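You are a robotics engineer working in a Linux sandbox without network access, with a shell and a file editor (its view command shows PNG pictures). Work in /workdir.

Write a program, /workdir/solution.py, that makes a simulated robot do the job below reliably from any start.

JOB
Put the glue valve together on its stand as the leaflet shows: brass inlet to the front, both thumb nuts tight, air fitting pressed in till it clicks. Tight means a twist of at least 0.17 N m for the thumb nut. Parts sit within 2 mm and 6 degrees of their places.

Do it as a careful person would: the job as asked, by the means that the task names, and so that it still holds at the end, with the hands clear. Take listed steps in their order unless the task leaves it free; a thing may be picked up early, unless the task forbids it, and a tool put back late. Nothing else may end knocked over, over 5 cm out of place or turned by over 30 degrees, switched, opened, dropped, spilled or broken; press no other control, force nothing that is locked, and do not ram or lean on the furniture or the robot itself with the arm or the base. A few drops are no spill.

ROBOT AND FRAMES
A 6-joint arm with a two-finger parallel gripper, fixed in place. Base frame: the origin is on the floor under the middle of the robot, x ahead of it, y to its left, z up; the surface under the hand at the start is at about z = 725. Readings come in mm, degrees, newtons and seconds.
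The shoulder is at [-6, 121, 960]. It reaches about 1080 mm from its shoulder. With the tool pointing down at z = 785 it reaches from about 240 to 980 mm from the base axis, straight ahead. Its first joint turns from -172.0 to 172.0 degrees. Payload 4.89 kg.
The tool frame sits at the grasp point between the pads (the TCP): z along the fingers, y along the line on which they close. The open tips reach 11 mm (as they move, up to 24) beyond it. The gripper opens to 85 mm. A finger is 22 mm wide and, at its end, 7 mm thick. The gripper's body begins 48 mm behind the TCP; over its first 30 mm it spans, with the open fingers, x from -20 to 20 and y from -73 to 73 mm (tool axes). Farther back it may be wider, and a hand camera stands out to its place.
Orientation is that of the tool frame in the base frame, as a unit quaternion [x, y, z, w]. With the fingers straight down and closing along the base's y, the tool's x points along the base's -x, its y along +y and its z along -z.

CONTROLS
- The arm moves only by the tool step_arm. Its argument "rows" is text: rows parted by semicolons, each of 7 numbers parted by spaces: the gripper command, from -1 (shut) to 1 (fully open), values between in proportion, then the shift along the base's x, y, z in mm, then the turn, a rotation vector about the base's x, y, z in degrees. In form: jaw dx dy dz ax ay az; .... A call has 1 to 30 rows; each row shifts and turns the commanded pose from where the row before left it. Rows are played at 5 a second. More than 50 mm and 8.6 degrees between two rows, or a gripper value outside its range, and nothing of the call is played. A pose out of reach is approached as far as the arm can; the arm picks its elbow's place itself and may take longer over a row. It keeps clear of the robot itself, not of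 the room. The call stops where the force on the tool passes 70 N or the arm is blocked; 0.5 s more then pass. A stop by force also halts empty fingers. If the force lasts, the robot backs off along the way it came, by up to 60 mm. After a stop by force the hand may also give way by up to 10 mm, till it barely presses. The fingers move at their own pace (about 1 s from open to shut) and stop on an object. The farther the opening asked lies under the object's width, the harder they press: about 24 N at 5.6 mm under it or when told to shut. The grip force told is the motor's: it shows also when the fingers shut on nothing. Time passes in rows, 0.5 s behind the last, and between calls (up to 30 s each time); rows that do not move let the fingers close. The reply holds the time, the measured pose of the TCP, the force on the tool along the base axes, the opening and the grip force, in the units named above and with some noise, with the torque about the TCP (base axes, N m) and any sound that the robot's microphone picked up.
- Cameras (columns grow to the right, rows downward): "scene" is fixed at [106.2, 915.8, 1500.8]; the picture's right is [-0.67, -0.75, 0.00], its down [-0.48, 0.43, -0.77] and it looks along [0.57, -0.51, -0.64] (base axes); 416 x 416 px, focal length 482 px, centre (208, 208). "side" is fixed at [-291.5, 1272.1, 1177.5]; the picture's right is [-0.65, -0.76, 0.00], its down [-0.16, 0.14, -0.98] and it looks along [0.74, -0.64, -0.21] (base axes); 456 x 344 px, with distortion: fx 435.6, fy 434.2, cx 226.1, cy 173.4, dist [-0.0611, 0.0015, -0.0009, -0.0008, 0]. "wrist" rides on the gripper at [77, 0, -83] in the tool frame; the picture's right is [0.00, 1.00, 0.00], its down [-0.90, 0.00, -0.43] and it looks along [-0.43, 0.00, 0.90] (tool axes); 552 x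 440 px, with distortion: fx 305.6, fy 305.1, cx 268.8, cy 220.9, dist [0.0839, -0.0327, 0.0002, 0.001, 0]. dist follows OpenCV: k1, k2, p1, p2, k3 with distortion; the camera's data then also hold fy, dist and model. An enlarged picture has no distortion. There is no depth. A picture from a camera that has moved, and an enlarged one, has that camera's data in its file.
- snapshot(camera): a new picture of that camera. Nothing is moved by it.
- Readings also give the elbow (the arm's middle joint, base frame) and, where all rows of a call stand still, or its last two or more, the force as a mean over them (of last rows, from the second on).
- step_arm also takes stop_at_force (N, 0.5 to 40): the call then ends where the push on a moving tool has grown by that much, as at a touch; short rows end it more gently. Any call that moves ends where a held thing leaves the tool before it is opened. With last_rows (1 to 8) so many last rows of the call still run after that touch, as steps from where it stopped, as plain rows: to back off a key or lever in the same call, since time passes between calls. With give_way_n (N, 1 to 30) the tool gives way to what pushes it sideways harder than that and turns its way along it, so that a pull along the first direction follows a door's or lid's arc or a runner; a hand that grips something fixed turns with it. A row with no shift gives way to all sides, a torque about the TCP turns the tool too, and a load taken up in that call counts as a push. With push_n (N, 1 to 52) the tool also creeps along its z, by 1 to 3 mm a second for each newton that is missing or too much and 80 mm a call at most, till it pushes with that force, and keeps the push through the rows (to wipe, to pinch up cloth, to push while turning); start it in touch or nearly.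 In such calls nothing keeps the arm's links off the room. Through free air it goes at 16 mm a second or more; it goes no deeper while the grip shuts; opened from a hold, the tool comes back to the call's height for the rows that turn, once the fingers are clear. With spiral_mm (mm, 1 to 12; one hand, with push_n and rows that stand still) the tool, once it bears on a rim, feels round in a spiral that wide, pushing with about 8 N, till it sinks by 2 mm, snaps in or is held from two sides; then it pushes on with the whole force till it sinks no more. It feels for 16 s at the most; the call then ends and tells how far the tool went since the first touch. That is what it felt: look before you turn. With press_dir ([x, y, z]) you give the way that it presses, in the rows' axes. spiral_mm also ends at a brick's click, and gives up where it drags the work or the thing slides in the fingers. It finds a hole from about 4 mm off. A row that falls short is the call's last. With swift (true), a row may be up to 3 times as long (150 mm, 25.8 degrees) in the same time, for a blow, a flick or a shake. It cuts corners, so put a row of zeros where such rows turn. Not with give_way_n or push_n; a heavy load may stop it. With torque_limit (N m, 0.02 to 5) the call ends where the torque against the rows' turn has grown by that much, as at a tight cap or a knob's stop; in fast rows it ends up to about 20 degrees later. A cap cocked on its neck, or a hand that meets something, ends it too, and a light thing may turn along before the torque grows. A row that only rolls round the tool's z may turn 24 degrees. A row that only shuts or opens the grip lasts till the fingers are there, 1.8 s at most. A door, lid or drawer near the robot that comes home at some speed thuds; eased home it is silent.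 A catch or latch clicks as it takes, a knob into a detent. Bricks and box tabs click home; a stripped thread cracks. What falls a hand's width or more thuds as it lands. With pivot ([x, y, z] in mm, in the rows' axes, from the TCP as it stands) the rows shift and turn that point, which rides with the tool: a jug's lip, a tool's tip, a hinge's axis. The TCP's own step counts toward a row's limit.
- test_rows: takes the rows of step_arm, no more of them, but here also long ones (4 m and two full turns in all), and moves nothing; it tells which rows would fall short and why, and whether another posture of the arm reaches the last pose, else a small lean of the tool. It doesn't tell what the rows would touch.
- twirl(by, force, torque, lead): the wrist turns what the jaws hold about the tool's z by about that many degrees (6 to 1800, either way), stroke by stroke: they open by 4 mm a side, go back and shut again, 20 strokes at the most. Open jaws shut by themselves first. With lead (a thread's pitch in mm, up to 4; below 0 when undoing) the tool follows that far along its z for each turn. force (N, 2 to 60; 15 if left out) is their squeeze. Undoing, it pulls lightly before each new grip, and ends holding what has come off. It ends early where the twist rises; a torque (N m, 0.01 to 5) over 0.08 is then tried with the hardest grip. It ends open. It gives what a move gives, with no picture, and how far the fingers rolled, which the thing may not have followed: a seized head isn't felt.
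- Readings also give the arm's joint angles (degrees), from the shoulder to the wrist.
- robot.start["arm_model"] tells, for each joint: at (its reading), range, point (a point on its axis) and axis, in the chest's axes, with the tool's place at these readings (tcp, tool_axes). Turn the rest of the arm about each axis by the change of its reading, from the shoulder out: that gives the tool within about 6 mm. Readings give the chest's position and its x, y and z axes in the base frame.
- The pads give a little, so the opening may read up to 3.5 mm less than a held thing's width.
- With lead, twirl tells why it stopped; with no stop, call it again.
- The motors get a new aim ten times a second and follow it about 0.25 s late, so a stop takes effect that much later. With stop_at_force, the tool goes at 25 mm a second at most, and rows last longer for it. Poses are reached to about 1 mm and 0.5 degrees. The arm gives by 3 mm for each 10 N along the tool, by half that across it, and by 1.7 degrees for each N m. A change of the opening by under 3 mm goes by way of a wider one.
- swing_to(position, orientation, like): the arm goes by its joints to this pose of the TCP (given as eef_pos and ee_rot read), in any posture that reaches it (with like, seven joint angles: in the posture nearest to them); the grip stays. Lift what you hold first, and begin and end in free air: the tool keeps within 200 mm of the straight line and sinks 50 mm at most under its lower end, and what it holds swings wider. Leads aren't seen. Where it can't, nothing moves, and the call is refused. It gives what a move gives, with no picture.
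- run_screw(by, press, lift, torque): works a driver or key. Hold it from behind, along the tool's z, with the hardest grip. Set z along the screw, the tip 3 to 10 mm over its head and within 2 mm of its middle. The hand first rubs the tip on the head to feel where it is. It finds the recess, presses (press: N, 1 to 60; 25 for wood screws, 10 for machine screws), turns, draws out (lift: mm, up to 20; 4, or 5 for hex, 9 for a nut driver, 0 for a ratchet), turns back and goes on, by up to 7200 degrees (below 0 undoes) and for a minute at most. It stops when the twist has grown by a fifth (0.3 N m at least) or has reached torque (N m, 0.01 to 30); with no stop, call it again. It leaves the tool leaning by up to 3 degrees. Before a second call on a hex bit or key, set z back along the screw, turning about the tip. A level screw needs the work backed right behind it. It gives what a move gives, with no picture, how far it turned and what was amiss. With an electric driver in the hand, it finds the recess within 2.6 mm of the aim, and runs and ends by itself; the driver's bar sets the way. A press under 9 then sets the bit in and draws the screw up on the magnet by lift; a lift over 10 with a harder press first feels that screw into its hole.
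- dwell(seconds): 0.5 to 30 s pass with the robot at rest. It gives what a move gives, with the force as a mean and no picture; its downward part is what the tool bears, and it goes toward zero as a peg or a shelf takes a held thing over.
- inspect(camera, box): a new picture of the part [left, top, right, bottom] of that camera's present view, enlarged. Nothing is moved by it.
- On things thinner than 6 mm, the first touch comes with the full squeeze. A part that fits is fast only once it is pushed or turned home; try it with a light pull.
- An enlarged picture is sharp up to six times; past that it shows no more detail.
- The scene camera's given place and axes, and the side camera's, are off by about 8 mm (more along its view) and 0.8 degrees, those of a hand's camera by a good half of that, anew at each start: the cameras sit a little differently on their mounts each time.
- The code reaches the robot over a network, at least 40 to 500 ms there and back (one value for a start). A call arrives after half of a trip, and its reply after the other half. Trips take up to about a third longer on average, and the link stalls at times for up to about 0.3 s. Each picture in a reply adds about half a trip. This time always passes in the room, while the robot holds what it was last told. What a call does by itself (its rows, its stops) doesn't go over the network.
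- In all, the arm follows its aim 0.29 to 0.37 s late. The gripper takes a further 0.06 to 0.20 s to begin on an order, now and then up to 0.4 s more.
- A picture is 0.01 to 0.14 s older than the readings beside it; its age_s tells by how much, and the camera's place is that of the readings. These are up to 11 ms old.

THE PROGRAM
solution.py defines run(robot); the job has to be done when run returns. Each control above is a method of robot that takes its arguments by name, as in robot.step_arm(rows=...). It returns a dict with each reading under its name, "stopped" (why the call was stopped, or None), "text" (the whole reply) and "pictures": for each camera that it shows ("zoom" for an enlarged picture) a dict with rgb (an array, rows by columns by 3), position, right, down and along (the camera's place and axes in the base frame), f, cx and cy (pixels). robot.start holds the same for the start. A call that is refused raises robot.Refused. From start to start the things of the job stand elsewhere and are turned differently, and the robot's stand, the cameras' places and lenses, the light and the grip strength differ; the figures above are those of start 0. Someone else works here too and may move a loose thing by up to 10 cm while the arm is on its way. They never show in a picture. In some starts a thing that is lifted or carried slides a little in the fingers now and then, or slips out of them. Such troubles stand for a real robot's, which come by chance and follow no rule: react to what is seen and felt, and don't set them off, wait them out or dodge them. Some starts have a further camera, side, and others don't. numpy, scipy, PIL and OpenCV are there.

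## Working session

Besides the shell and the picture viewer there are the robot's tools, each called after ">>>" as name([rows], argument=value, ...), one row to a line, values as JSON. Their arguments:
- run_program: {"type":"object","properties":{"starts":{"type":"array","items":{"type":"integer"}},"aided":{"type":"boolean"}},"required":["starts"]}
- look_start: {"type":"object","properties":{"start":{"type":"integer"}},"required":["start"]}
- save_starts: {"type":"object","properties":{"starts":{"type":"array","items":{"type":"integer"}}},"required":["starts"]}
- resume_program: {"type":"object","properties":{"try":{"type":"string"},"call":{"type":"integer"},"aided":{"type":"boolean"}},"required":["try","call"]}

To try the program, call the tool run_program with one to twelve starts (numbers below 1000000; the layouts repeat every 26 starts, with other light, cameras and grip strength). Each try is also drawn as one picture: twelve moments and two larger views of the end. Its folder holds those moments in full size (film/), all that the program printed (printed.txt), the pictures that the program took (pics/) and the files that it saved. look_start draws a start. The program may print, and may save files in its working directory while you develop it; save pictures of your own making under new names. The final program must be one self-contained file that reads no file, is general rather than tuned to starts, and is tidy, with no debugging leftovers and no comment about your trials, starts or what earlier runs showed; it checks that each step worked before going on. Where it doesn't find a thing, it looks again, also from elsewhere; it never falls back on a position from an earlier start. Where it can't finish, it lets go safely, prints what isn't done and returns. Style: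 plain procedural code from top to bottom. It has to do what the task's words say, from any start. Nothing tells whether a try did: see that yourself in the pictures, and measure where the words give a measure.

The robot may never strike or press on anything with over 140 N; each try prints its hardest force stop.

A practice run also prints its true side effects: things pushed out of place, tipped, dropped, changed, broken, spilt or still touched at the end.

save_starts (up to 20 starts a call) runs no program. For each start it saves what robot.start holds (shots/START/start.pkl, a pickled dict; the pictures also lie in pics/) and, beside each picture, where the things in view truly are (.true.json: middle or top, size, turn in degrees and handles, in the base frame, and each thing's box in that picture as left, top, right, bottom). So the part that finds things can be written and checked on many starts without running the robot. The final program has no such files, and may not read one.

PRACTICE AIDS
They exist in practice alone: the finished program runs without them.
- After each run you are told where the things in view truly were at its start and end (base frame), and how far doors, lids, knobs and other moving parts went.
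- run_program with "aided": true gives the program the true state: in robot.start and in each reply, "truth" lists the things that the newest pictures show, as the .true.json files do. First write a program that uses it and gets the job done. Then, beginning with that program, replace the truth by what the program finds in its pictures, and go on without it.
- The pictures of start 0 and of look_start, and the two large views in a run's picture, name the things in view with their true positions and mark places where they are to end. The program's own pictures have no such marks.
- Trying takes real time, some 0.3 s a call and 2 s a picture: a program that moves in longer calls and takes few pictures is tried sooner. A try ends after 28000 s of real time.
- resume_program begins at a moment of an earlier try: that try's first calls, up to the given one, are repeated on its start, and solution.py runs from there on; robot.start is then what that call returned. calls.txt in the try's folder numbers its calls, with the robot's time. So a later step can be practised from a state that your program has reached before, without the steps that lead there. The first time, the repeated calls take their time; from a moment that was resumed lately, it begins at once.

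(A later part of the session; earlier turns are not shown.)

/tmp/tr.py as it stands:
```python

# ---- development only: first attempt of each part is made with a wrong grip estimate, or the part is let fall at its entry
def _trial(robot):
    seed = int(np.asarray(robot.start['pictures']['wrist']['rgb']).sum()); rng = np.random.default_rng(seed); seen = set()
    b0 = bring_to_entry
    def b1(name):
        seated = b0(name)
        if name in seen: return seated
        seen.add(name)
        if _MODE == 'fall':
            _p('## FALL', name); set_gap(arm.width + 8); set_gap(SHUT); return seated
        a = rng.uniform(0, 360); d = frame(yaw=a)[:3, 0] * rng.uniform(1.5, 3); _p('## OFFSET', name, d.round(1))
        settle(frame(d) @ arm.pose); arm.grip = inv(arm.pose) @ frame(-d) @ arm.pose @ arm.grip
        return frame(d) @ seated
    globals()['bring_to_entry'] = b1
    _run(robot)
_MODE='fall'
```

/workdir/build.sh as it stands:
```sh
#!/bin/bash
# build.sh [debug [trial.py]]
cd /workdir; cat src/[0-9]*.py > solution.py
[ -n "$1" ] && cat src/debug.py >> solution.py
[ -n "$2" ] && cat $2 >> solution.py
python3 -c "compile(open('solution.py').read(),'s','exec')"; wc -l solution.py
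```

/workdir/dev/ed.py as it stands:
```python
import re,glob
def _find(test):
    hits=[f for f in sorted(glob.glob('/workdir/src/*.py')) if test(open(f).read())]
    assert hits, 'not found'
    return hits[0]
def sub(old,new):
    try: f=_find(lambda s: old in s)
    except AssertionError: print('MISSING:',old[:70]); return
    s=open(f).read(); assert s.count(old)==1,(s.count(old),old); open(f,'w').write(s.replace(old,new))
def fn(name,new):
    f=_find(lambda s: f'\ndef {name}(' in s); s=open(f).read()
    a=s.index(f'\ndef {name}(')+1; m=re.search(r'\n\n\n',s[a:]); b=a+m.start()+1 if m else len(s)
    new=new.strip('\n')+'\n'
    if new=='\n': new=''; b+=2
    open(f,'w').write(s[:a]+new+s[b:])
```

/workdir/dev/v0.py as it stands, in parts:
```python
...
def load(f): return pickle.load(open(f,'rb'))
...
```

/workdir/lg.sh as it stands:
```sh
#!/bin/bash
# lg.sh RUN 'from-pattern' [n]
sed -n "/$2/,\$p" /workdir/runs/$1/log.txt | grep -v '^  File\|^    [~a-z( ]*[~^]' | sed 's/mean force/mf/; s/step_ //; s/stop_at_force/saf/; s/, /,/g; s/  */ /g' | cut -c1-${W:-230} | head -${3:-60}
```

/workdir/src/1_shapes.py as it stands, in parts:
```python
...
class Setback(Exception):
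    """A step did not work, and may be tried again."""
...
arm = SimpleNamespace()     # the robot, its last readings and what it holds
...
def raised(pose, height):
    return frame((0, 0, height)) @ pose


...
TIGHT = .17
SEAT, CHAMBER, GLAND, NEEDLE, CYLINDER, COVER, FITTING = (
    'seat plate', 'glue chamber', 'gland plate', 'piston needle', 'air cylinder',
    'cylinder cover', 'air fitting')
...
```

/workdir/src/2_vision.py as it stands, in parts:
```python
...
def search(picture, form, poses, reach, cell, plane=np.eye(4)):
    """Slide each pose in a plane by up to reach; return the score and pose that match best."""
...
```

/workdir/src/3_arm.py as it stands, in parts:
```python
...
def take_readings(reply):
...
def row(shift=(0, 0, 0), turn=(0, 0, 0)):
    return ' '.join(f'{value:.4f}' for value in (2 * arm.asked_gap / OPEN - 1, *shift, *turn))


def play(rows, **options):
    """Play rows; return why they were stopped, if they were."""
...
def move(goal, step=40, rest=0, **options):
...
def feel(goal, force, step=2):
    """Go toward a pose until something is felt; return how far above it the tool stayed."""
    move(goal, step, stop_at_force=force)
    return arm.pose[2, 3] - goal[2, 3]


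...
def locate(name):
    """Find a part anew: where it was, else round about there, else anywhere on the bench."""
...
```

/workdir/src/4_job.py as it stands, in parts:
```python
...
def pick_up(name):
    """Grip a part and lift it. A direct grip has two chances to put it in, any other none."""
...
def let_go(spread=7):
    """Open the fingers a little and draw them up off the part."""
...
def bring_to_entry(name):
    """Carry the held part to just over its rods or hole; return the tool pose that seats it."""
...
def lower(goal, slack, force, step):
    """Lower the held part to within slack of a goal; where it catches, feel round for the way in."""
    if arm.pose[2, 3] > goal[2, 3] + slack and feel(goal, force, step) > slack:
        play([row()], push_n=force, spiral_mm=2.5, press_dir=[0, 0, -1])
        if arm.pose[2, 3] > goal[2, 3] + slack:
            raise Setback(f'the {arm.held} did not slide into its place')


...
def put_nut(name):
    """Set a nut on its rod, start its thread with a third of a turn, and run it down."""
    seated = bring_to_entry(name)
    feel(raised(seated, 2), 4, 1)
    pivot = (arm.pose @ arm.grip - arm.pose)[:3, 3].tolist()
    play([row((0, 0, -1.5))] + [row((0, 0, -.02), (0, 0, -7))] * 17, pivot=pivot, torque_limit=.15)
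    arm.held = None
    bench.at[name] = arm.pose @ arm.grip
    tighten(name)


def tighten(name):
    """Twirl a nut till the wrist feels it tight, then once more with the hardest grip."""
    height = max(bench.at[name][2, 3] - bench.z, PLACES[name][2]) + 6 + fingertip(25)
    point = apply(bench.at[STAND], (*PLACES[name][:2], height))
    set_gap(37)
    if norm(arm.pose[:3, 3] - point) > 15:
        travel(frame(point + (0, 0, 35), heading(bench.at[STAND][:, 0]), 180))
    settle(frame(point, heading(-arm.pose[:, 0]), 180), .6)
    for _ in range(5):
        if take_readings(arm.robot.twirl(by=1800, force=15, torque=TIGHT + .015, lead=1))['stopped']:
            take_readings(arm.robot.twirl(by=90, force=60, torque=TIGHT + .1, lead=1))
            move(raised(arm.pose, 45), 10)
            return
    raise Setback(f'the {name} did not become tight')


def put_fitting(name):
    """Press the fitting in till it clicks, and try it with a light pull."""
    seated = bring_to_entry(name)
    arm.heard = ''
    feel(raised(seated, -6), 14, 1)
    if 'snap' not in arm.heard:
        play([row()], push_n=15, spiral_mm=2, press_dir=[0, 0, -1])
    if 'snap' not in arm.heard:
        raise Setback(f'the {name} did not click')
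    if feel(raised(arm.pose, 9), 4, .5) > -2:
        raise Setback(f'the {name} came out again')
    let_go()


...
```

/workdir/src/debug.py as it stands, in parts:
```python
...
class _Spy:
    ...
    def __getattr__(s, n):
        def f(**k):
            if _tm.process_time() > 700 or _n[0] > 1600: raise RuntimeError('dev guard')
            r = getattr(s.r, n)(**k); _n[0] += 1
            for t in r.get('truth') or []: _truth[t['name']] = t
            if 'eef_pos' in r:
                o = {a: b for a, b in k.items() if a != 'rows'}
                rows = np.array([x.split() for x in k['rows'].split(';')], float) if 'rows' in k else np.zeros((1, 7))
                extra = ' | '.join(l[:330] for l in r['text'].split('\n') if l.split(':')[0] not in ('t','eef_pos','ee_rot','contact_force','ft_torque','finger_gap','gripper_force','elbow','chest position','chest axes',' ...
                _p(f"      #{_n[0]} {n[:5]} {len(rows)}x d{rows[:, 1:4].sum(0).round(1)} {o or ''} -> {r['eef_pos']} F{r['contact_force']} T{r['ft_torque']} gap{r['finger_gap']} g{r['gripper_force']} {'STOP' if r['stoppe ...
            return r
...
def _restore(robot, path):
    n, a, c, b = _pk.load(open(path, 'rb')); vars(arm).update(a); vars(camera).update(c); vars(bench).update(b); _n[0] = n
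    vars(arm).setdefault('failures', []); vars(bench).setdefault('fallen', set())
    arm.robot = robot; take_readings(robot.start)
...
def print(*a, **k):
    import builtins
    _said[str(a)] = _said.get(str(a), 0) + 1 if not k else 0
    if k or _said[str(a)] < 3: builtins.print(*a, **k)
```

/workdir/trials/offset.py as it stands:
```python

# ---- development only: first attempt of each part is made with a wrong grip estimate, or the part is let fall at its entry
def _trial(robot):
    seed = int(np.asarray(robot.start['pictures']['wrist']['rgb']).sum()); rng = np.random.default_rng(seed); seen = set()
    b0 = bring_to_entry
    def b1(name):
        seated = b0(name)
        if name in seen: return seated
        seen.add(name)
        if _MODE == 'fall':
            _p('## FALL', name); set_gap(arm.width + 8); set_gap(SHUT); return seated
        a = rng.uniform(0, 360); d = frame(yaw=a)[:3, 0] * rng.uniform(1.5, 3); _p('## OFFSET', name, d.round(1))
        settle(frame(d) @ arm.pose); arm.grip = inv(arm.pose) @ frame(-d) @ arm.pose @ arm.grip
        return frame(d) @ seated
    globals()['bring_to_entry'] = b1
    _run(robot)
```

```bash
cd /workdir; f() { sed 's/ T\[[^]]*\]//; s/mf:.*//' | grep -v "1x d\[0. 0. 0.\] ->"; }; grep -h "spiral" runs/034*/log.txt | sed 's/.*-> //; s/ T\[[^]]*\]//' | cut -c1-230; echo; W=330 ./lg.sh 034_start24 'OFFSET first' 24 | f | tail -n +6 | cut -c1-250; echo;  W=220 ./lg.sh 035_start25 'FALL air fit' 14 | f; echo; W=260 ./lg.sh 035_start25 'FALL first' 12 | f
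```

```text
[769.5, 369.6, 800.4] F[-2.1, -0.2, 7.2] gap34.0 g21.4  mean force: [-0.05, 0.24, 0.45] | the tool went since the first touch: [1.3, 2.0, -70.5]
[769.6, 390.0, 815.3] F[-0.3, 0.0, 1.0] gap34.1 g22.1 STOP mean force: [0.28, -0.22, -0.41] | the tool went since the first touch: [1.2, -0.5, -50.6] | stopped in row 1: it sank and bears again, or is held from two sides; the comm
[770.5, 368.9, 825.8] F[-0.9, -0.3, 0.8] gap18.6 g21.9 STOP mean force: [-0.2, -0.05, 1.67] | the tool went since the first touch: [-1.5, -1.2, -24.4] | stopped in row 1: it sank and bears again, or is held from two sides; the com
[769.7, 367.9, 831.4] F[0.2, 0.2, 0.0] gap33.9 g22.1 STOP mean force: [-0.11, 0.18, 0.84] | the tool went since the first touch: [-0.6, 1.5, -40.5] | stopped in row 1: it sank and bears again, or is held from two sides; the comman
[769.3, 390.7, 851.4] F[0.5, -0.6, -0.1] gap33.9 g21.6 STOP mean force: [0.26, -0.31, 2.07] | the tool went since the first touch: [1.5, -0.3, -18.5] | stopped in row 1: it sank and bears again, or is held from two sides; the comm
[770.8, 394.0, 875.2] F[0.0, -1.2, 7.5] gap14.5 g21.7  mean force: [-0.28, -0.41, 7.63] | the tool went since the first touch: [0.0, 0.1, -3.5]
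[820.3, 290.4, 790.7] F[-0.7, -0.1, -0.2] gap34.0 g27.5  mean force: [-0.02, -0.18, 0.46] | the tool went since the first touch: [-1.6, -2.0, -75.6]
[820.8, 269.9, 803.4] F[-2.8, 0.0, 6.3] gap34.1 g27.4  mean force: [-0.25, -0.04, 0.58] | the tool went since the first touch: [1.6, -2.8, -70.5]
[819.5, 270.6, 816.2] F[-0.4, 1.0, 0.6] gap33.7 g27.6 STOP mean force: [0.1, -0.09, 0.41] | the tool went since the first touch: [1.4, -1.2, -50.8] | stopped in row 1: it sank and bears again, or is held from two sides; the comman
[819.6, 272.0, 825.4] F[-0.1, 0.9, 0.2] gap18.6 g27.7 STOP mean force: [-0.25, -0.31, 1.93] | the tool went since the first touch: [-0.5, -2.7, -29.0] | stopped in row 1: it sank and bears again, or is held from two sides; the com
[820.0, 268.9, 832.2] F[0.8, -0.1, 0.2] gap34.5 g27.6 STOP mean force: [-0.15, 0.27, 0.96] | the tool went since the first touch: [1.1, 2.4, -40.4] | stopped in row 1: it sank and bears again, or is held from two sides; the comman
[820.4, 290.5, 849.0] F[0.8, 0.4, 0.6] gap34.1 g27.4 STOP mean force: [-0.62, -0.24, 2.39] | the tool went since the first touch: [-2.3, 0.7, -18.7] | stopped in row 1: it sank and bears again, or is held from two sides; the comma
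[815.6, 289.9, 877.1] F[-0.5, 0.0, 8.4] gap15.4 g27.7  mean force: [-0.23, 0.22, 7.6] | the tool went since the first touch: [-0.4, 0.5, -3.8]

 #342 2x d[-0. -0.6 0.1] -> [819.2,316.6,870.4] F[-0.1,0.2,-0.2] gap24.6 g27.2 
 #343 2x d[0.4 0.5 0. ] -> [820.4,316.9,870.4] F[-0.2,-0.7,-1.3] gap24.6 g28.2 
 #344 2x d[-0.8 0.2 0. ] -> [819.0,317.5,870.3] F[0.3,0.1,-0.4] gap24.6 g27.8 
 #345 2x d[ 0.6 -0.4 0.1] -> [819.4,316.9,870.4] F[0.2,1.0,0.0] gap24.6 g28.1 
 #346 10x d[ 0.1 0.1 -9.6] {'saf': 4} -> [820.4,317.2,868.7] F[0.1,0.1,1.2] gap24.6 g27.8 STOP stopped in row 6: force
 #348 18x d[ 0. 0. -1.8] {'pivot': [0.29902983003887584,-0.920877931721634,-25.27339332133272],'torque_limit': 0.15} -> [821.7,316.6,868.6] F[1.3,-1.1,4.2] gap24.6 g28.1 
> tighten (first thumb nut) #348 cpu57
 #349 2x d[0. 0. 0.] -> [821.6,316.6,868.6] F[-0.5,0.1,0.7] gap36.8 g0.1 
 #350 2x d[-1.8 -0.6 4.8] -> [819.3,315.2,871.2] F[-0.7,-0.2,0.3] gap36.8 g0.1 
 #351 2x d[0.5 0.8 2.2] -> [819.8,316.4,873.4] F[0.8,0.3,-0.2] gap36.8 g0.0 
 #352 twirl 1x d[0. 0. 0.] {'by': 1800,'force': 15,'torque': 0.185,'lead': 1} -> [819.4,317.4,869.6] F[0.1,0.8,0.3] gap0.0 g22.8 STOP 
 #353 twirl 1x d[0. 0. 0.] {'by': 90,'force': 60,'torque': 0.27,'lead': 1} -> [819.4,317.4,869.6] F[-0.3,0.5,-0.3] gap0.0 g22.7 STOP 
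 #354 5x d[ 0. 0. 45.] -> [819.8,317.9,914.7] F[0.1,0.4,0.0] gap36.9 g0.1 
 #355 2x d[0. 0. 0.] -> [819.9,317.9,914.8] F[-0.4,-0.1,0.3] gap85.2 g0.0 
 #356 8x d[-27.4 -14.9 77.6] -> [792.3,303.1,992.6] F[-0.2,-0.2,0.0] gap85.2 g0.2 
 refine o38 #358 first thumb nut 1 (-0.00,[819.7 316.3 833.4 | z0.1 x-0.1 y0.2]) moved 0.4
 #359 9x d[-1.8 20.5 0.1] -> [791.1,323.3,992.7] F[0.5,0.1,-0.5] gap85.2 g0.0 

## FALL air fitting
 #489 2x d[0. 0. 0.] -> [769.1,241.1,882.3] F[0.6,-0.3,-0.1] gap22.9 g0.0 
 #490 2x d[0. 0. 0.] -> [769.1,241.0,882.3] F[0.4,-0.5,0.3] gap15.5 g20.9 
 #491 19x d[ 0.7 -0.2 -18.6] {'saf': 14} -> [770.1,240.7,880.8] F[-0.6,-0.6,1.0] gap15.1 g21.3 STOP heard: snap | stopped in row 10: force
 #493 19x d[0. 0. 9.] {'saf': 4} -> [770.0,241.2,881.8] F[-0.5,-0.4,1.9] gap15.1 g20.6 STOP heard: pop | stopped in row 9: force
 #495 2x d[0. 0. 0.] -> [769.3,242.0,880.9] F[-0.1,-0.5,0.3] gap22.7 g0.1 
 #496 5x d[ 0. 0. 45.] -> [768.5,241.1,925.7] F[0.8,-0.6,-0.3] gap22.7 g0.0 
 #497 2x d[0. 0. 0.] -> [768.6,241.2,925.6] F[0.2,0.2,0.0] gap85.0 g0.0 
 #498 13x d[-15.7 -8.7 62.4] -> [754.2,233.0,988.5] F[0.3,0.2,0.3] gap85.0 g0.1 
 refine o60 #500 air fitting 1 (0.89,[769.6 240.7 826.6 | z0.0 x0.4 y-1.0]) moved 2.5
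 #501 9x d[-2.1 12. -0.4] -> [751.1,245.3,988.2] F[0.3,-0.5,0.3] gap85.0 g0.0 

## FALL first thumb nut
 #391 2x d[0. 0. 0.] -> [772.0,266.4,869.4] F[0.7,-0.6,0.9] gap32.9 g0.0 
 #392 2x d[0. 0. 0.] -> [772.0,266.5,869.4] F[-0.7,0.8,0.0] gap24.7 g20.4 
 #393 9x d[-0.2 0.1 -9. ] {'saf': 4} -> [771.9,266.5,869.4] F[0.5,0.4,1.0] gap24.7 g20.7 STOP stopped in row 4: force
 #395 18x d[ 0. 0. -1.8] {'pivot': [-2.021668353013297,-0.6291271490404142,-25.1502022852643],'torque_limit': 0.15} -> [769.6,264.0,869.1] F[0.3,-1.3,2.1] gap24.7 g20.4 
> tighten (first thumb nut) #395 cpu48
 #396 2x d[0. 0. 0.] -> [769.4,263.8,868.2] F[-0.2,0.3,-1.3] gap37.2 g0.1 
 #397 2x d[0.5 2.2 5.8] -> [770.5,265.8,874.4] F[0.4,0.3,0.0] gap37.2 g0.0 
 #398 2x d[-0.6 0.2 -0.4] -> [769.9,266.5,874.4] F[0.3,0.4,-0.1] gap37.2 g0.1 
 #399 twirl 1x d[0. 0. 0.] {'by': 1800,'force': 15,'torque': 0.185,'lead': 1} -> [769.9,266.2,873.2] F[-0.7,0.0,-0.1] gap37.9 g0.1 
 #400 twirl 1x d[0. 0. 0.] {'by': 1800,'force': 15,'torque': 0.185,'lead': 1} -> [769.8,266.1,870.4] F[-0.7,0.2,0.3] gap37.9 g0.0 
```

```bash
cd /workdir && grep -oh "heard: [^|]*" runs/0[23]*/log.txt | sort | uniq -c | sort -rn | head -12; grep -l "pop" runs/*/log.txt; grep -h "heard: pop" runs/034*/log.txt | cut -c1-200; grep -h " twirl " runs/02[78]*/log.txt runs/03*/log.txt | grep STOP | sed 's/.*STOP//' | sed 's/[0-9.]\+/N/g' | sort | uniq -c | head; grep -h "twirl" runs/034_start24/calls.txt | head -8 | cut -c1-400; cat trials/tw.py | head -20; grep -h "twist\|torque" runs/021_start6/printed.txt runs/020_start2/printed.txt| head -5 | cut -c1-300; grep -A8 "#501" runs/035_start25/log.txt | cut -c1-140
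```

```text
     17 heard: thud
      8 heard: snap 
      5 heard: thud 
      5 heard: snap
      1 heard: pop 
runs/035_start25/log.txt
      1  fingers rolled: N | strokes: N | stopped: the grip shut on nothing
      4  mean force: [-N, -N, -N] | fingers rolled: N | strokes: N | stopped: the twist at the wrist rose to the torque asked for
      7  mean force: [-N, -N, N] | fingers rolled: N | strokes: N | stopped: the twist at the wrist rose to the torque asked for
      1  mean force: [-N, N, -N] | fingers rolled: N | strokes: N | stopped: the jaws are shut, and hold nothing
     10  mean force: [-N, N, -N] | fingers rolled: N | strokes: N | stopped: the twist at the wrist rose to the torque asked for
      1  mean force: [-N, N, N] | fingers rolled: N | strokes: N | stopped: the grip shut on nothing
      1  mean force: [-N, N, N] | fingers rolled: N | strokes: N | stopped: the jaws are shut, and hold nothing
      5  mean force: [-N, N, N] | fingers rolled: N | strokes: N | stopped: the twist at the wrist rose to the torque asked for
      1  mean force: [-N, N, N] | heard: thud | fingers rolled: N | strokes: N | stopped: the grip shut on nothing
      7  mean force: [N, -N, -N] | fingers rolled: N | strokes: N | stopped: the twist at the wrist rose to the torque asked for
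352 640.9 s twirl
353 643.1 s twirl
529 1110.1 s twirl
530 1171.9 s twirl
531 1207.6 s twirl
532 1221.0 s twirl
569 1342.9 s twirl
570 1404.7 s twirl
def _trial(robot):
    _restore(robot, '/workdir/runs/019_start2/state459.pkl'); arm.asked_gap = 37
    take_readings(robot.twirl(by=1800, force=15, torque=.19, lead=1))
    _p(arm.reply['text'])
    for t in (.2, .21, .22, .23, .24, .25, .27):
        take_readings(robot.twirl(by=60, force=60, torque=t, lead=1))
    for t in (.17, .2, .22, .24, .26, .3):
        set_gap(SHUT)
        play([row((0,0,0),(0,0,-2))]*8, torque_limit=t)
        play([row()]); play([row()])
        set_gap(37)
        play([row((0,0,0),(0,0,4))]*2)
      #501 step_ 9x d[-2.1 12.  -0.4]  -> [751.1, 245.3, 988.2] F[0.3, -0.5, 0.3] T[0.03, -0.02, 0.01] gap85.0 g0.0  
      #502 step_ 1x d[0. 0. 0.]  -> [751.2, 245.2, 988.2] F[-0.6, -0.8, 0.4] T[0.0, -0.01, -0.02] gap85.0 g0.0  mean force: [0.29, -0.15, 0.
    refine o61 #503 air fitting 1 (0.88,[769.8 240.9 825.4 | z0.0 x-0.2 y-0.8]) moved 1.5
  is_in_place (air fitting) = True
> withdraw () #503 cpu53
      #504 step_ 2x d[ 0.  0. 40.]  -> [751.2, 245.1, 1028.8] F[-0.1, 0.5, -0.2] T[0.0, 0.01, 0.0] gap85.0 g0.1  
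end cpu 52.795503569
```

```bash
cd /workdir && grep "^> advance (air fit" runs/027_start9/log.txt; grep -h -A2 "heard: snap" runs/0[123]*/log.txt | grep -o "stop_at_force': [0-9]*\|in row [0-9]*" | tr -dc '0-9\n' | paste - - - - | tr '\t\n' ' ;'; cat > trials/click.py <<'EOF'
def _trial(robot):
    import glob
    _restore(robot, max(glob.glob('/workdir/runs/027_start9/state*.pkl'), key=lambda f: int(f.split('state')[1][:-4])))
    locate(FITTING); pick_up(FITTING); seated = bring_to_entry(FITTING)
    def steps(d, n, lim):
        o = []
        for k in range(n):
            arm.heard = ''; play([row((0, 0, d * (k + 1) if False else d))] + [row()] * 3); f = arm.reply['mean force'][2] if 'mean force' in arm.reply else arm.reply['contact_force'][2]
            o.append(f"{arm.pose[2,3]-seated[2,3]:.1f}:{f:.1f}{arm.heard[6:]}")
            if abs(f) > lim or 'pop' in arm.heard: break
        print(' '.join(o))
    feel(raised(seated, 4), 3, 1)
    steps(-.8, 22, 20); steps(.8, 26, 40); steps(.8, 4, 40); steps(-.8, 22, 16)
EOF
./build.sh debug trials/click.py
```

```text
> advance (air fitting) #392 cpu54
6 14 14 14;14 14 14 19;4 7 14 4;17 14 4 16;14 4 5 14;19 4 6 14;4 17 14 18;4 5 14 19;4 6 14 19;4 6 14 19;4 6 14 18;4 6 14 4;15 14 10 4;9   ;1627 solution.py
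```

>>> resume_program(try="runs/027_start9", call=392, aided=true)

```text
start 9: the program ran to its end; ended at 1265 s after 82 calls; force stops 0; side effects: valve fitting is still touched; picture: runs/036_start9/film.png
truly, at the start (base frame, mm): seat plate middle [554.0, 184.0, 730.0], turned 162.0 degrees; glue chamber middle [714.0, 561.0, 735.0], turned 165.0 degrees; gland plate middle [613.0, 407.0, 730.0], turned -92.0 degrees; air cylinder middle [509.0, -32.0, 736.0], turned 105.0 degrees; cylinder cover middle [773.0, 160.0, 730.0], turned 82.0 degrees; piston needle middle [631.0, -13.0, 734.0], turned 70.0 degrees; thumb nut middle [622.0, 585.0, 733.0], turned 11.0 degrees; thumb nut middle [539.0, 512.0, 733.0], turned 14.0 degrees; air fitting middle [710.0, 150.0, 774.0], turned 0.0 degrees
truly, at the end (base frame, mm): seat plate middle [670.0, 291.0, 766.0], turned -90.0 degrees; glue chamber middle [661.0, 291.0, 781.0], turned -90.0 degrees; gland plate middle [670.0, 291.0, 796.0], turned -90.0 degrees; air cylinder middle [670.0, 290.0, 812.0], turned -90.0 degrees; cylinder cover middle [670.0, 290.0, 828.0], turned -90.0 degrees; piston needle middle [670.0, 290.0, 791.0], turned -168.0 degrees; thumb nut middle [670.0, 264.0, 841.0], turned -53.0 degrees; thumb nut middle [670.0, 316.0, 841.0], turned -34.0 degrees; air fitting middle [670.0, 290.0, 842.0], turned 90.0 degrees; leaflet middle [914.0, 320.0, 858.0], turned -89.0 degrees
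7.2:0.3 6.5:0.7 5.2:0.6 5.1:-0.3 4.2:0.2 2.9:-0.1 2.1:-0.2 1.9:1.5 1.9:1.5 1.0:1.9 snap 1.0:1.8 1.0:4.1 1.0:6.0 1.0:6.4 0.9:10.0 0.9:10.3 0.9:12.3 0.9:14.7 0.9:14.6 0.9:16.6 0.2:17.3 -1.2:17.6
-1.2:14.8 -1.2:12.2 -1.2:12.2 -1.2:10.0 -1.2:8.1 -1.2:8.0 -1.2:6.2 -1.2:2.5 -1.2:1.8 -1.2:-0.6 -1.2:-2.6 -1.2:-5.2 -1.2:-5.9 1.5:-0.4 pop
2.2:-0.3 3.3:-0.2 4.1:-0.2 5.3:-0.5
4.1:-0.1 2.9:0.1 2.4:0.0 1.6:0.6 1.5:-0.2 0.3:0.2 -0.2:1.1 -0.4:2.1 -1.4:1.9 snap -1.4:1.8 -1.4:3.9 -1.4:6.1 -1.4:8.1 -1.4:10.2 -1.5:12.3 -1.5:12.4 -1.5:14.7 -1.5:16.2
```

```bash
cd /workdir && cat > dev/nuts.py <<'EOF'
import glob,re,sys,numpy as np
o=[]
for f in sorted(glob.glob('/workdir/runs/*/log.txt')):
    if f.split('/')[-2] < sys.argv[1]: continue
    L=open(f).read().split('\n')
    pos=lambda l: np.array(eval(re.search(r'-> (\[.*?\])',l).group(1)))
    for i,l in enumerate(L):
        if "'pivot'" in l:
            j=max(k for k in range(i) if 'stop_at_force' in L[k]); k=max(k for k in range(j) if '-> [' in L[k] and '#' in L[k])
            d=np.array(re.search(r'd\[(.*?)\]',L[j]).group(1).split(),float); goal=pos(L[k])+d
            ok=next((x for x in L[i:] if 'is_in_place' in x),'')
            o.append('%.1f/%.1f%s'%(pos(L[j])[2]-goal[2],pos(l)[2]-goal[2],'' if 'True' in ok else '!!'+f.split('/')[-2]))
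print(' '.join(o))
EOF
python3 dev/nuts.py 022
```

```text
5.4/5.1 5.4/5.3 5.4/4.9 4.8/4.3 5.2/4.7 7.3/5.0 5.1/4.9 4.9/4.3 5.1/4.7 4.9/4.6 4.7/4.1 4.6/4.0 4.8/4.4 4.8/4.5 4.7/4.3 5.1/4.8 4.7/4.4 4.9/4.6 4.9/4.5 4.4/4.2 6.5/4.4 5.0/4.5 4.7/4.2 4.9/4.6 4.8/4.2 5.1/4.8 5.0/4.6 6.0/4.9 4.8/3.8 4.8/4.5 5.1/4.6 4.5/4.3 7.1/4.9 7.3/7.2 7.1/4.1 7.9/7.8!!034_start24 4.8/4.5 5.4/5.0 9.0/8.7 9.4/9.0
```

```bash
cd /workdir && grep -h " twirl " runs/*/log.txt | grep -o "stopped: .*" | sed 's/[0-9.]\+/N/g' | sort | uniq -c; grep -h -m1 "twirl.*STOP" runs/027_start9/log.txt | cut -c1-300; python3 - <<'EOF'
import pickle,glob
for f in glob.glob('/workdir/runs/0[12]*/state*.pkl'):
    try: r=pickle.load(open(f,'rb'))[1]['reply']
    except Exception: continue
    if 'strokes' in r['text']: print(f, r['stopped'], r['text'][-200:]); break
EOF
cat > /tmp/e1.py <<'EOF'
exec(open('/workdir/dev/ed.py').read())
fn('put_fitting','''
def put_fitting(name):
    """Press the fitting in till it clicks, and listen that it does not pop out again."""
    seated = bring_to_entry(name)
    arm.heard = ''
    lower(raised(seated, 3), 2.5, 4, 1)
    feel(raised(seated, -8), 8, 1)
    if 'snap' not in arm.heard:
        raise Setback(f'the {name} did not click')
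    let_go()
    if 'pop' in arm.heard.split('snap')[-1]:
        raise Setback(f'the {name} came out again')
''')
sub("    feel(raised(seated, 2), 4, 1)\n","    lower(raised(seated, 2), 6.3, 4, 1)\n")
sub("""        if take_readings(arm.robot.twirl(by=1800, force=15, torque=TIGHT + .015, lead=1))['stopped']:
            take_readings(arm.robot.twirl(by=90, force=60, torque=TIGHT + .1, lead=1))
            move(raised(arm.pose, 45), 10)
            return
    raise Setback(f'the {name} did not become tight')""","""        stopped = take_readings(arm.robot.twirl(by=1800, force=15, torque=TIGHT + .015, lead=1))['stopped']
        if stopped:
            break
    if 'twist' not in (stopped or ''):
        raise Setback(f'the {name} did not become tight')
    take_readings(arm.robot.twirl(by=90, force=60, torque=TIGHT + .1, lead=1))
    move(raised(arm.pose, 45), 10)""")
sub("{'STOP' if r['stopped'] else ''}","{('STOP ' + r['stopped'] * (n == 'twirl')) if r['stopped'] else ''}")
EOF
python3 /tmp/e1.py;  grep "twirl" runs/034_start24/log.txt | sed -n '1,6p' | cut -c100-330
```

```text
      3 stopped: the grip shut on nothing
      2 stopped: the jaws are shut, and hold nothing
    115 stopped: the twist at the wrist rose to the torque asked for
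      #334 twirl 1x d[0. 0. 0.] {'by': 1800, 'force': 15, 'torque': 0.185, 'lead': 1} -> [669.7, 315.8, 864.3] F[0.9, -0.8, 1.2] T[0.0, -0.04, 0.0] gap37.5 g0.0 STOP mean force: [0.01, 0.03, 0.05] | fingers rolled: 201.0 | strokes: 4 | stopped: the twist at the wrist rose to the torque asked for
7.4, 869.6] F[0.1, 0.8, 0.3] T[-0.02, -0.01, -0.05] gap0.0 g22.8 STOP mean force: [-0.02, 0.05, 0.11] | heard: thud | fingers rolled: 30.0 | strokes: 1 | stopped: the grip shut on nothing
, 869.6] F[-0.3, 0.5, -0.3] T[0.01, -0.02, 0.01] gap0.0 g22.7 STOP mean force: [-0.08, 0.04, 0.05] | fingers rolled: 0.0 | strokes: 0 | stopped: the jaws are shut, and hold nothing
6.9, 867.0] F[0.3, 0.5, -0.7] T[0.0, -0.01, 0.0] gap37.9 g0.0  mean force: [0.15, 0.36, 0.09] | fingers rolled: 930.0 | strokes: 6
6.3, 864.8] F[-0.8, 0.5, -0.1] T[-0.02, 0.01, 0.0] gap37.9 g0.1  mean force: [-0.13, -0.14, 0.12] | fingers rolled: 900.0 | strokes: 6
6.3, 864.0] F[-0.6, -0.4, 0.9] T[-0.01, 0.03, -0.03] gap37.5 g0.0 STOP mean force: [-0.16, 0.0, -0.17] | fingers rolled: 231.0 | strokes: 4 | stopped: the twist at the wrist rose to the torque asked for
, 863.9] F[0.0, 0.4, -0.2] T[-0.01, -0.02, 0.02] gap37.5 g0.0 STOP mean force: [-0.06, 0.14, -0.03] | fingers rolled: 0.0 | strokes: 2 | stopped: the twist at the wrist rose to the torque asked for
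```

```bash
cd /workdir && for r in runs/027*; do grep "twirl\|^> tighten" $r/log.txt | sed 's/^> tighten.*/|/; s/.*rolled: \([-0-9]*\).*/\1/' | tr '\n' ' '; echo; done; (cat trials/offset.py; echo "_MODE='offset'") > /tmp/tr.py; ./build.sh debug /tmp/tr.py
```

```text
| 930 900 202 90 | 930 900 202 90 | 1 90 
| 930 900 204 1 | 930 900 204 1 | 1 1 
| 930 900 200 0 | 930 900 226 0 | 0 0 
| 930 900 200 0 | 940 900 200 0 | 0 20 
| 920 900 203 1 | 930 900 229 0 | 0 1 
| 930 900 201 41 | 940 900 201 90 | 1 1 
1632 solution.py
```

>>> run_program(starts=[30,34,39], aided=true)

```text
start 30: the program ran to its end; ended at 1571 s after 693 calls; force stops 0; side effects: none; picture: runs/037_start30/film.png
truly, at the start (base frame, mm): seat plate middle [592.0, 549.0, 730.0], turned 119.0 degrees; glue chamber middle [751.0, 674.0, 735.0], turned 81.0 degrees; gland plate middle [727.0, 806.0, 730.0], turned 0.0 degrees; air cylinder middle [762.0, 110.0, 736.0], turned 170.0 degrees; cylinder cover middle [609.0, 431.0, 730.0], turned -44.0 degrees; piston needle middle [832.0, 251.0, 734.0], turned 45.0 degrees; thumb nut middle [625.0, 676.0, 733.0], turned 21.0 degrees; thumb nut middle [730.0, 543.0, 733.0], turned -36.0 degrees; air fitting middle [810.0, 300.0, 774.0], turned 0.0 degrees
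truly, at the end (base frame, mm): seat plate middle [770.0, 440.0, 766.0], turned 90.0 degrees; glue chamber middle [762.0, 439.0, 781.0], turned -90.0 degrees; gland plate middle [771.0, 440.0, 796.0], turned 90.0 degrees; air cylinder middle [771.0, 439.0, 812.0], turned -90.0 degrees; cylinder cover middle [770.0, 440.0, 828.0], turned 90.0 degrees; piston needle middle [770.0, 439.0, 791.0], turned -90.0 degrees; thumb nut middle [770.0, 466.0, 841.0], turned -21.0 degrees; thumb nut middle [770.0, 414.0, 841.0], turned -114.0 degrees; air fitting middle [770.0, 440.0, 842.0], turned 72.0 degrees; leaflet middle [959.0, 566.0, 858.0], turned -80.0 degrees
Setback: the glue chamber left the fingers.
Setback: the glue chamber left the fingers.
Setback: the piston needle left the fingers.
Setback: the piston needle left the fingers.
Setback: the air cylinder left the fingers.
Setback: the first thumb nut left the fingers.
The valve is put together.

start 34: the program ran to its end; ended at 1163 s after 476 calls; force stops 0; side effects: none; picture: runs/037_start34/film.png
truly, at the start (base frame, mm): seat plate middle [596.0, 313.0, 730.0], turned 30.0 degrees; glue chamber middle [581.0, 547.0, 735.0], turned -88.0 degrees; gland plate middle [620.0, 402.0, 730.0], turned 173.0 degrees; air cylinder middle [756.0, 107.0, 736.0], turned -30.0 degrees; cylinder cover middle [481.0, 137.0, 730.0], turned 165.0 degrees; piston needle middle [934.0, 68.0, 734.0], turned 168.0 degrees; thumb nut middle [657.0, 642.0, 733.0], turned 95.0 degrees; thumb nut middle [509.0, 436.0, 733.0], turned 12.0 degrees; air fitting middle [760.0, 200.0, 774.0], turned 0.0 degrees
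truly, at the end (base frame, mm): seat plate middle [720.0, 341.0, 766.0], turned 90.0 degrees; glue chamber middle [711.0, 340.0, 781.0], turned -90.0 degrees; gland plate middle [719.0, 341.0, 796.0], turned -90.0 degrees; air cylinder middle [720.0, 341.0, 812.0], turned 90.0 degrees; cylinder cover middle [720.0, 339.0, 828.0], turned -90.0 degrees; piston needle middle [720.0, 340.0, 791.0], turned 168.0 degrees; thumb nut middle [720.0, 314.0, 841.0], turned 35.0 degrees; thumb nut middle [720.0, 366.0, 841.0], turned -35.0 degrees; air fitting middle [720.0, 339.0, 842.0], turned 90.0 degrees; leaflet middle [919.0, 387.0, 858.0], turned -84.0 degrees
Setback: the air cylinder has moved.
The valve is put together.

start 39: the program ran to its end; ended at 1191 s after 476 calls; force stops 0; side effects: none; picture: runs/037_start39/film.png
truly, at the start (base frame, mm): seat plate middle [638.0, 264.0, 730.0], turned -24.0 degrees; glue chamber middle [914.0, 429.0, 735.0], turned 117.0 degrees; gland plate middle [653.0, 386.0, 730.0], turned 141.0 degrees; air cylinder middle [873.0, 42.0, 736.0], turned -63.0 degrees; cylinder cover middle [521.0, 235.0, 730.0], turned 150.0 degrees; piston needle middle [948.0, 322.0, 735.0], turned 178.0 degrees; thumb nut middle [663.0, 611.0, 733.0], turned -29.0 degrees; thumb nut middle [725.0, 447.0, 733.0], turned 110.0 degrees; air fitting middle [860.0, 200.0, 774.0], turned 0.0 degrees
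truly, at the end (base frame, mm): seat plate middle [820.0, 340.0, 766.0], turned 90.0 degrees; glue chamber middle [812.0, 341.0, 781.0], turned -90.0 degrees; gland plate middle [821.0, 341.0, 796.0], turned -90.0 degrees; air cylinder middle [820.0, 340.0, 812.0], turned 90.0 degrees; cylinder cover middle [820.0, 340.0, 828.0], turned -90.0 degrees; piston needle middle [820.0, 340.0, 791.0], turned -13.0 degrees; thumb nut middle [820.0, 314.0, 841.0], turned -94.0 degrees; thumb nut middle [820.0, 366.0, 841.0], turned 71.0 degrees; air fitting middle [820.0, 340.0, 842.0], turned 91.0 degrees; leaflet middle [1082.0, 321.0, 858.0], turned -88.0 degrees
The valve is put together.
```

```bash
cd /workdir && cp -r src bak/src_c && ./build.sh debug
```

```text
1615 solution.py
```

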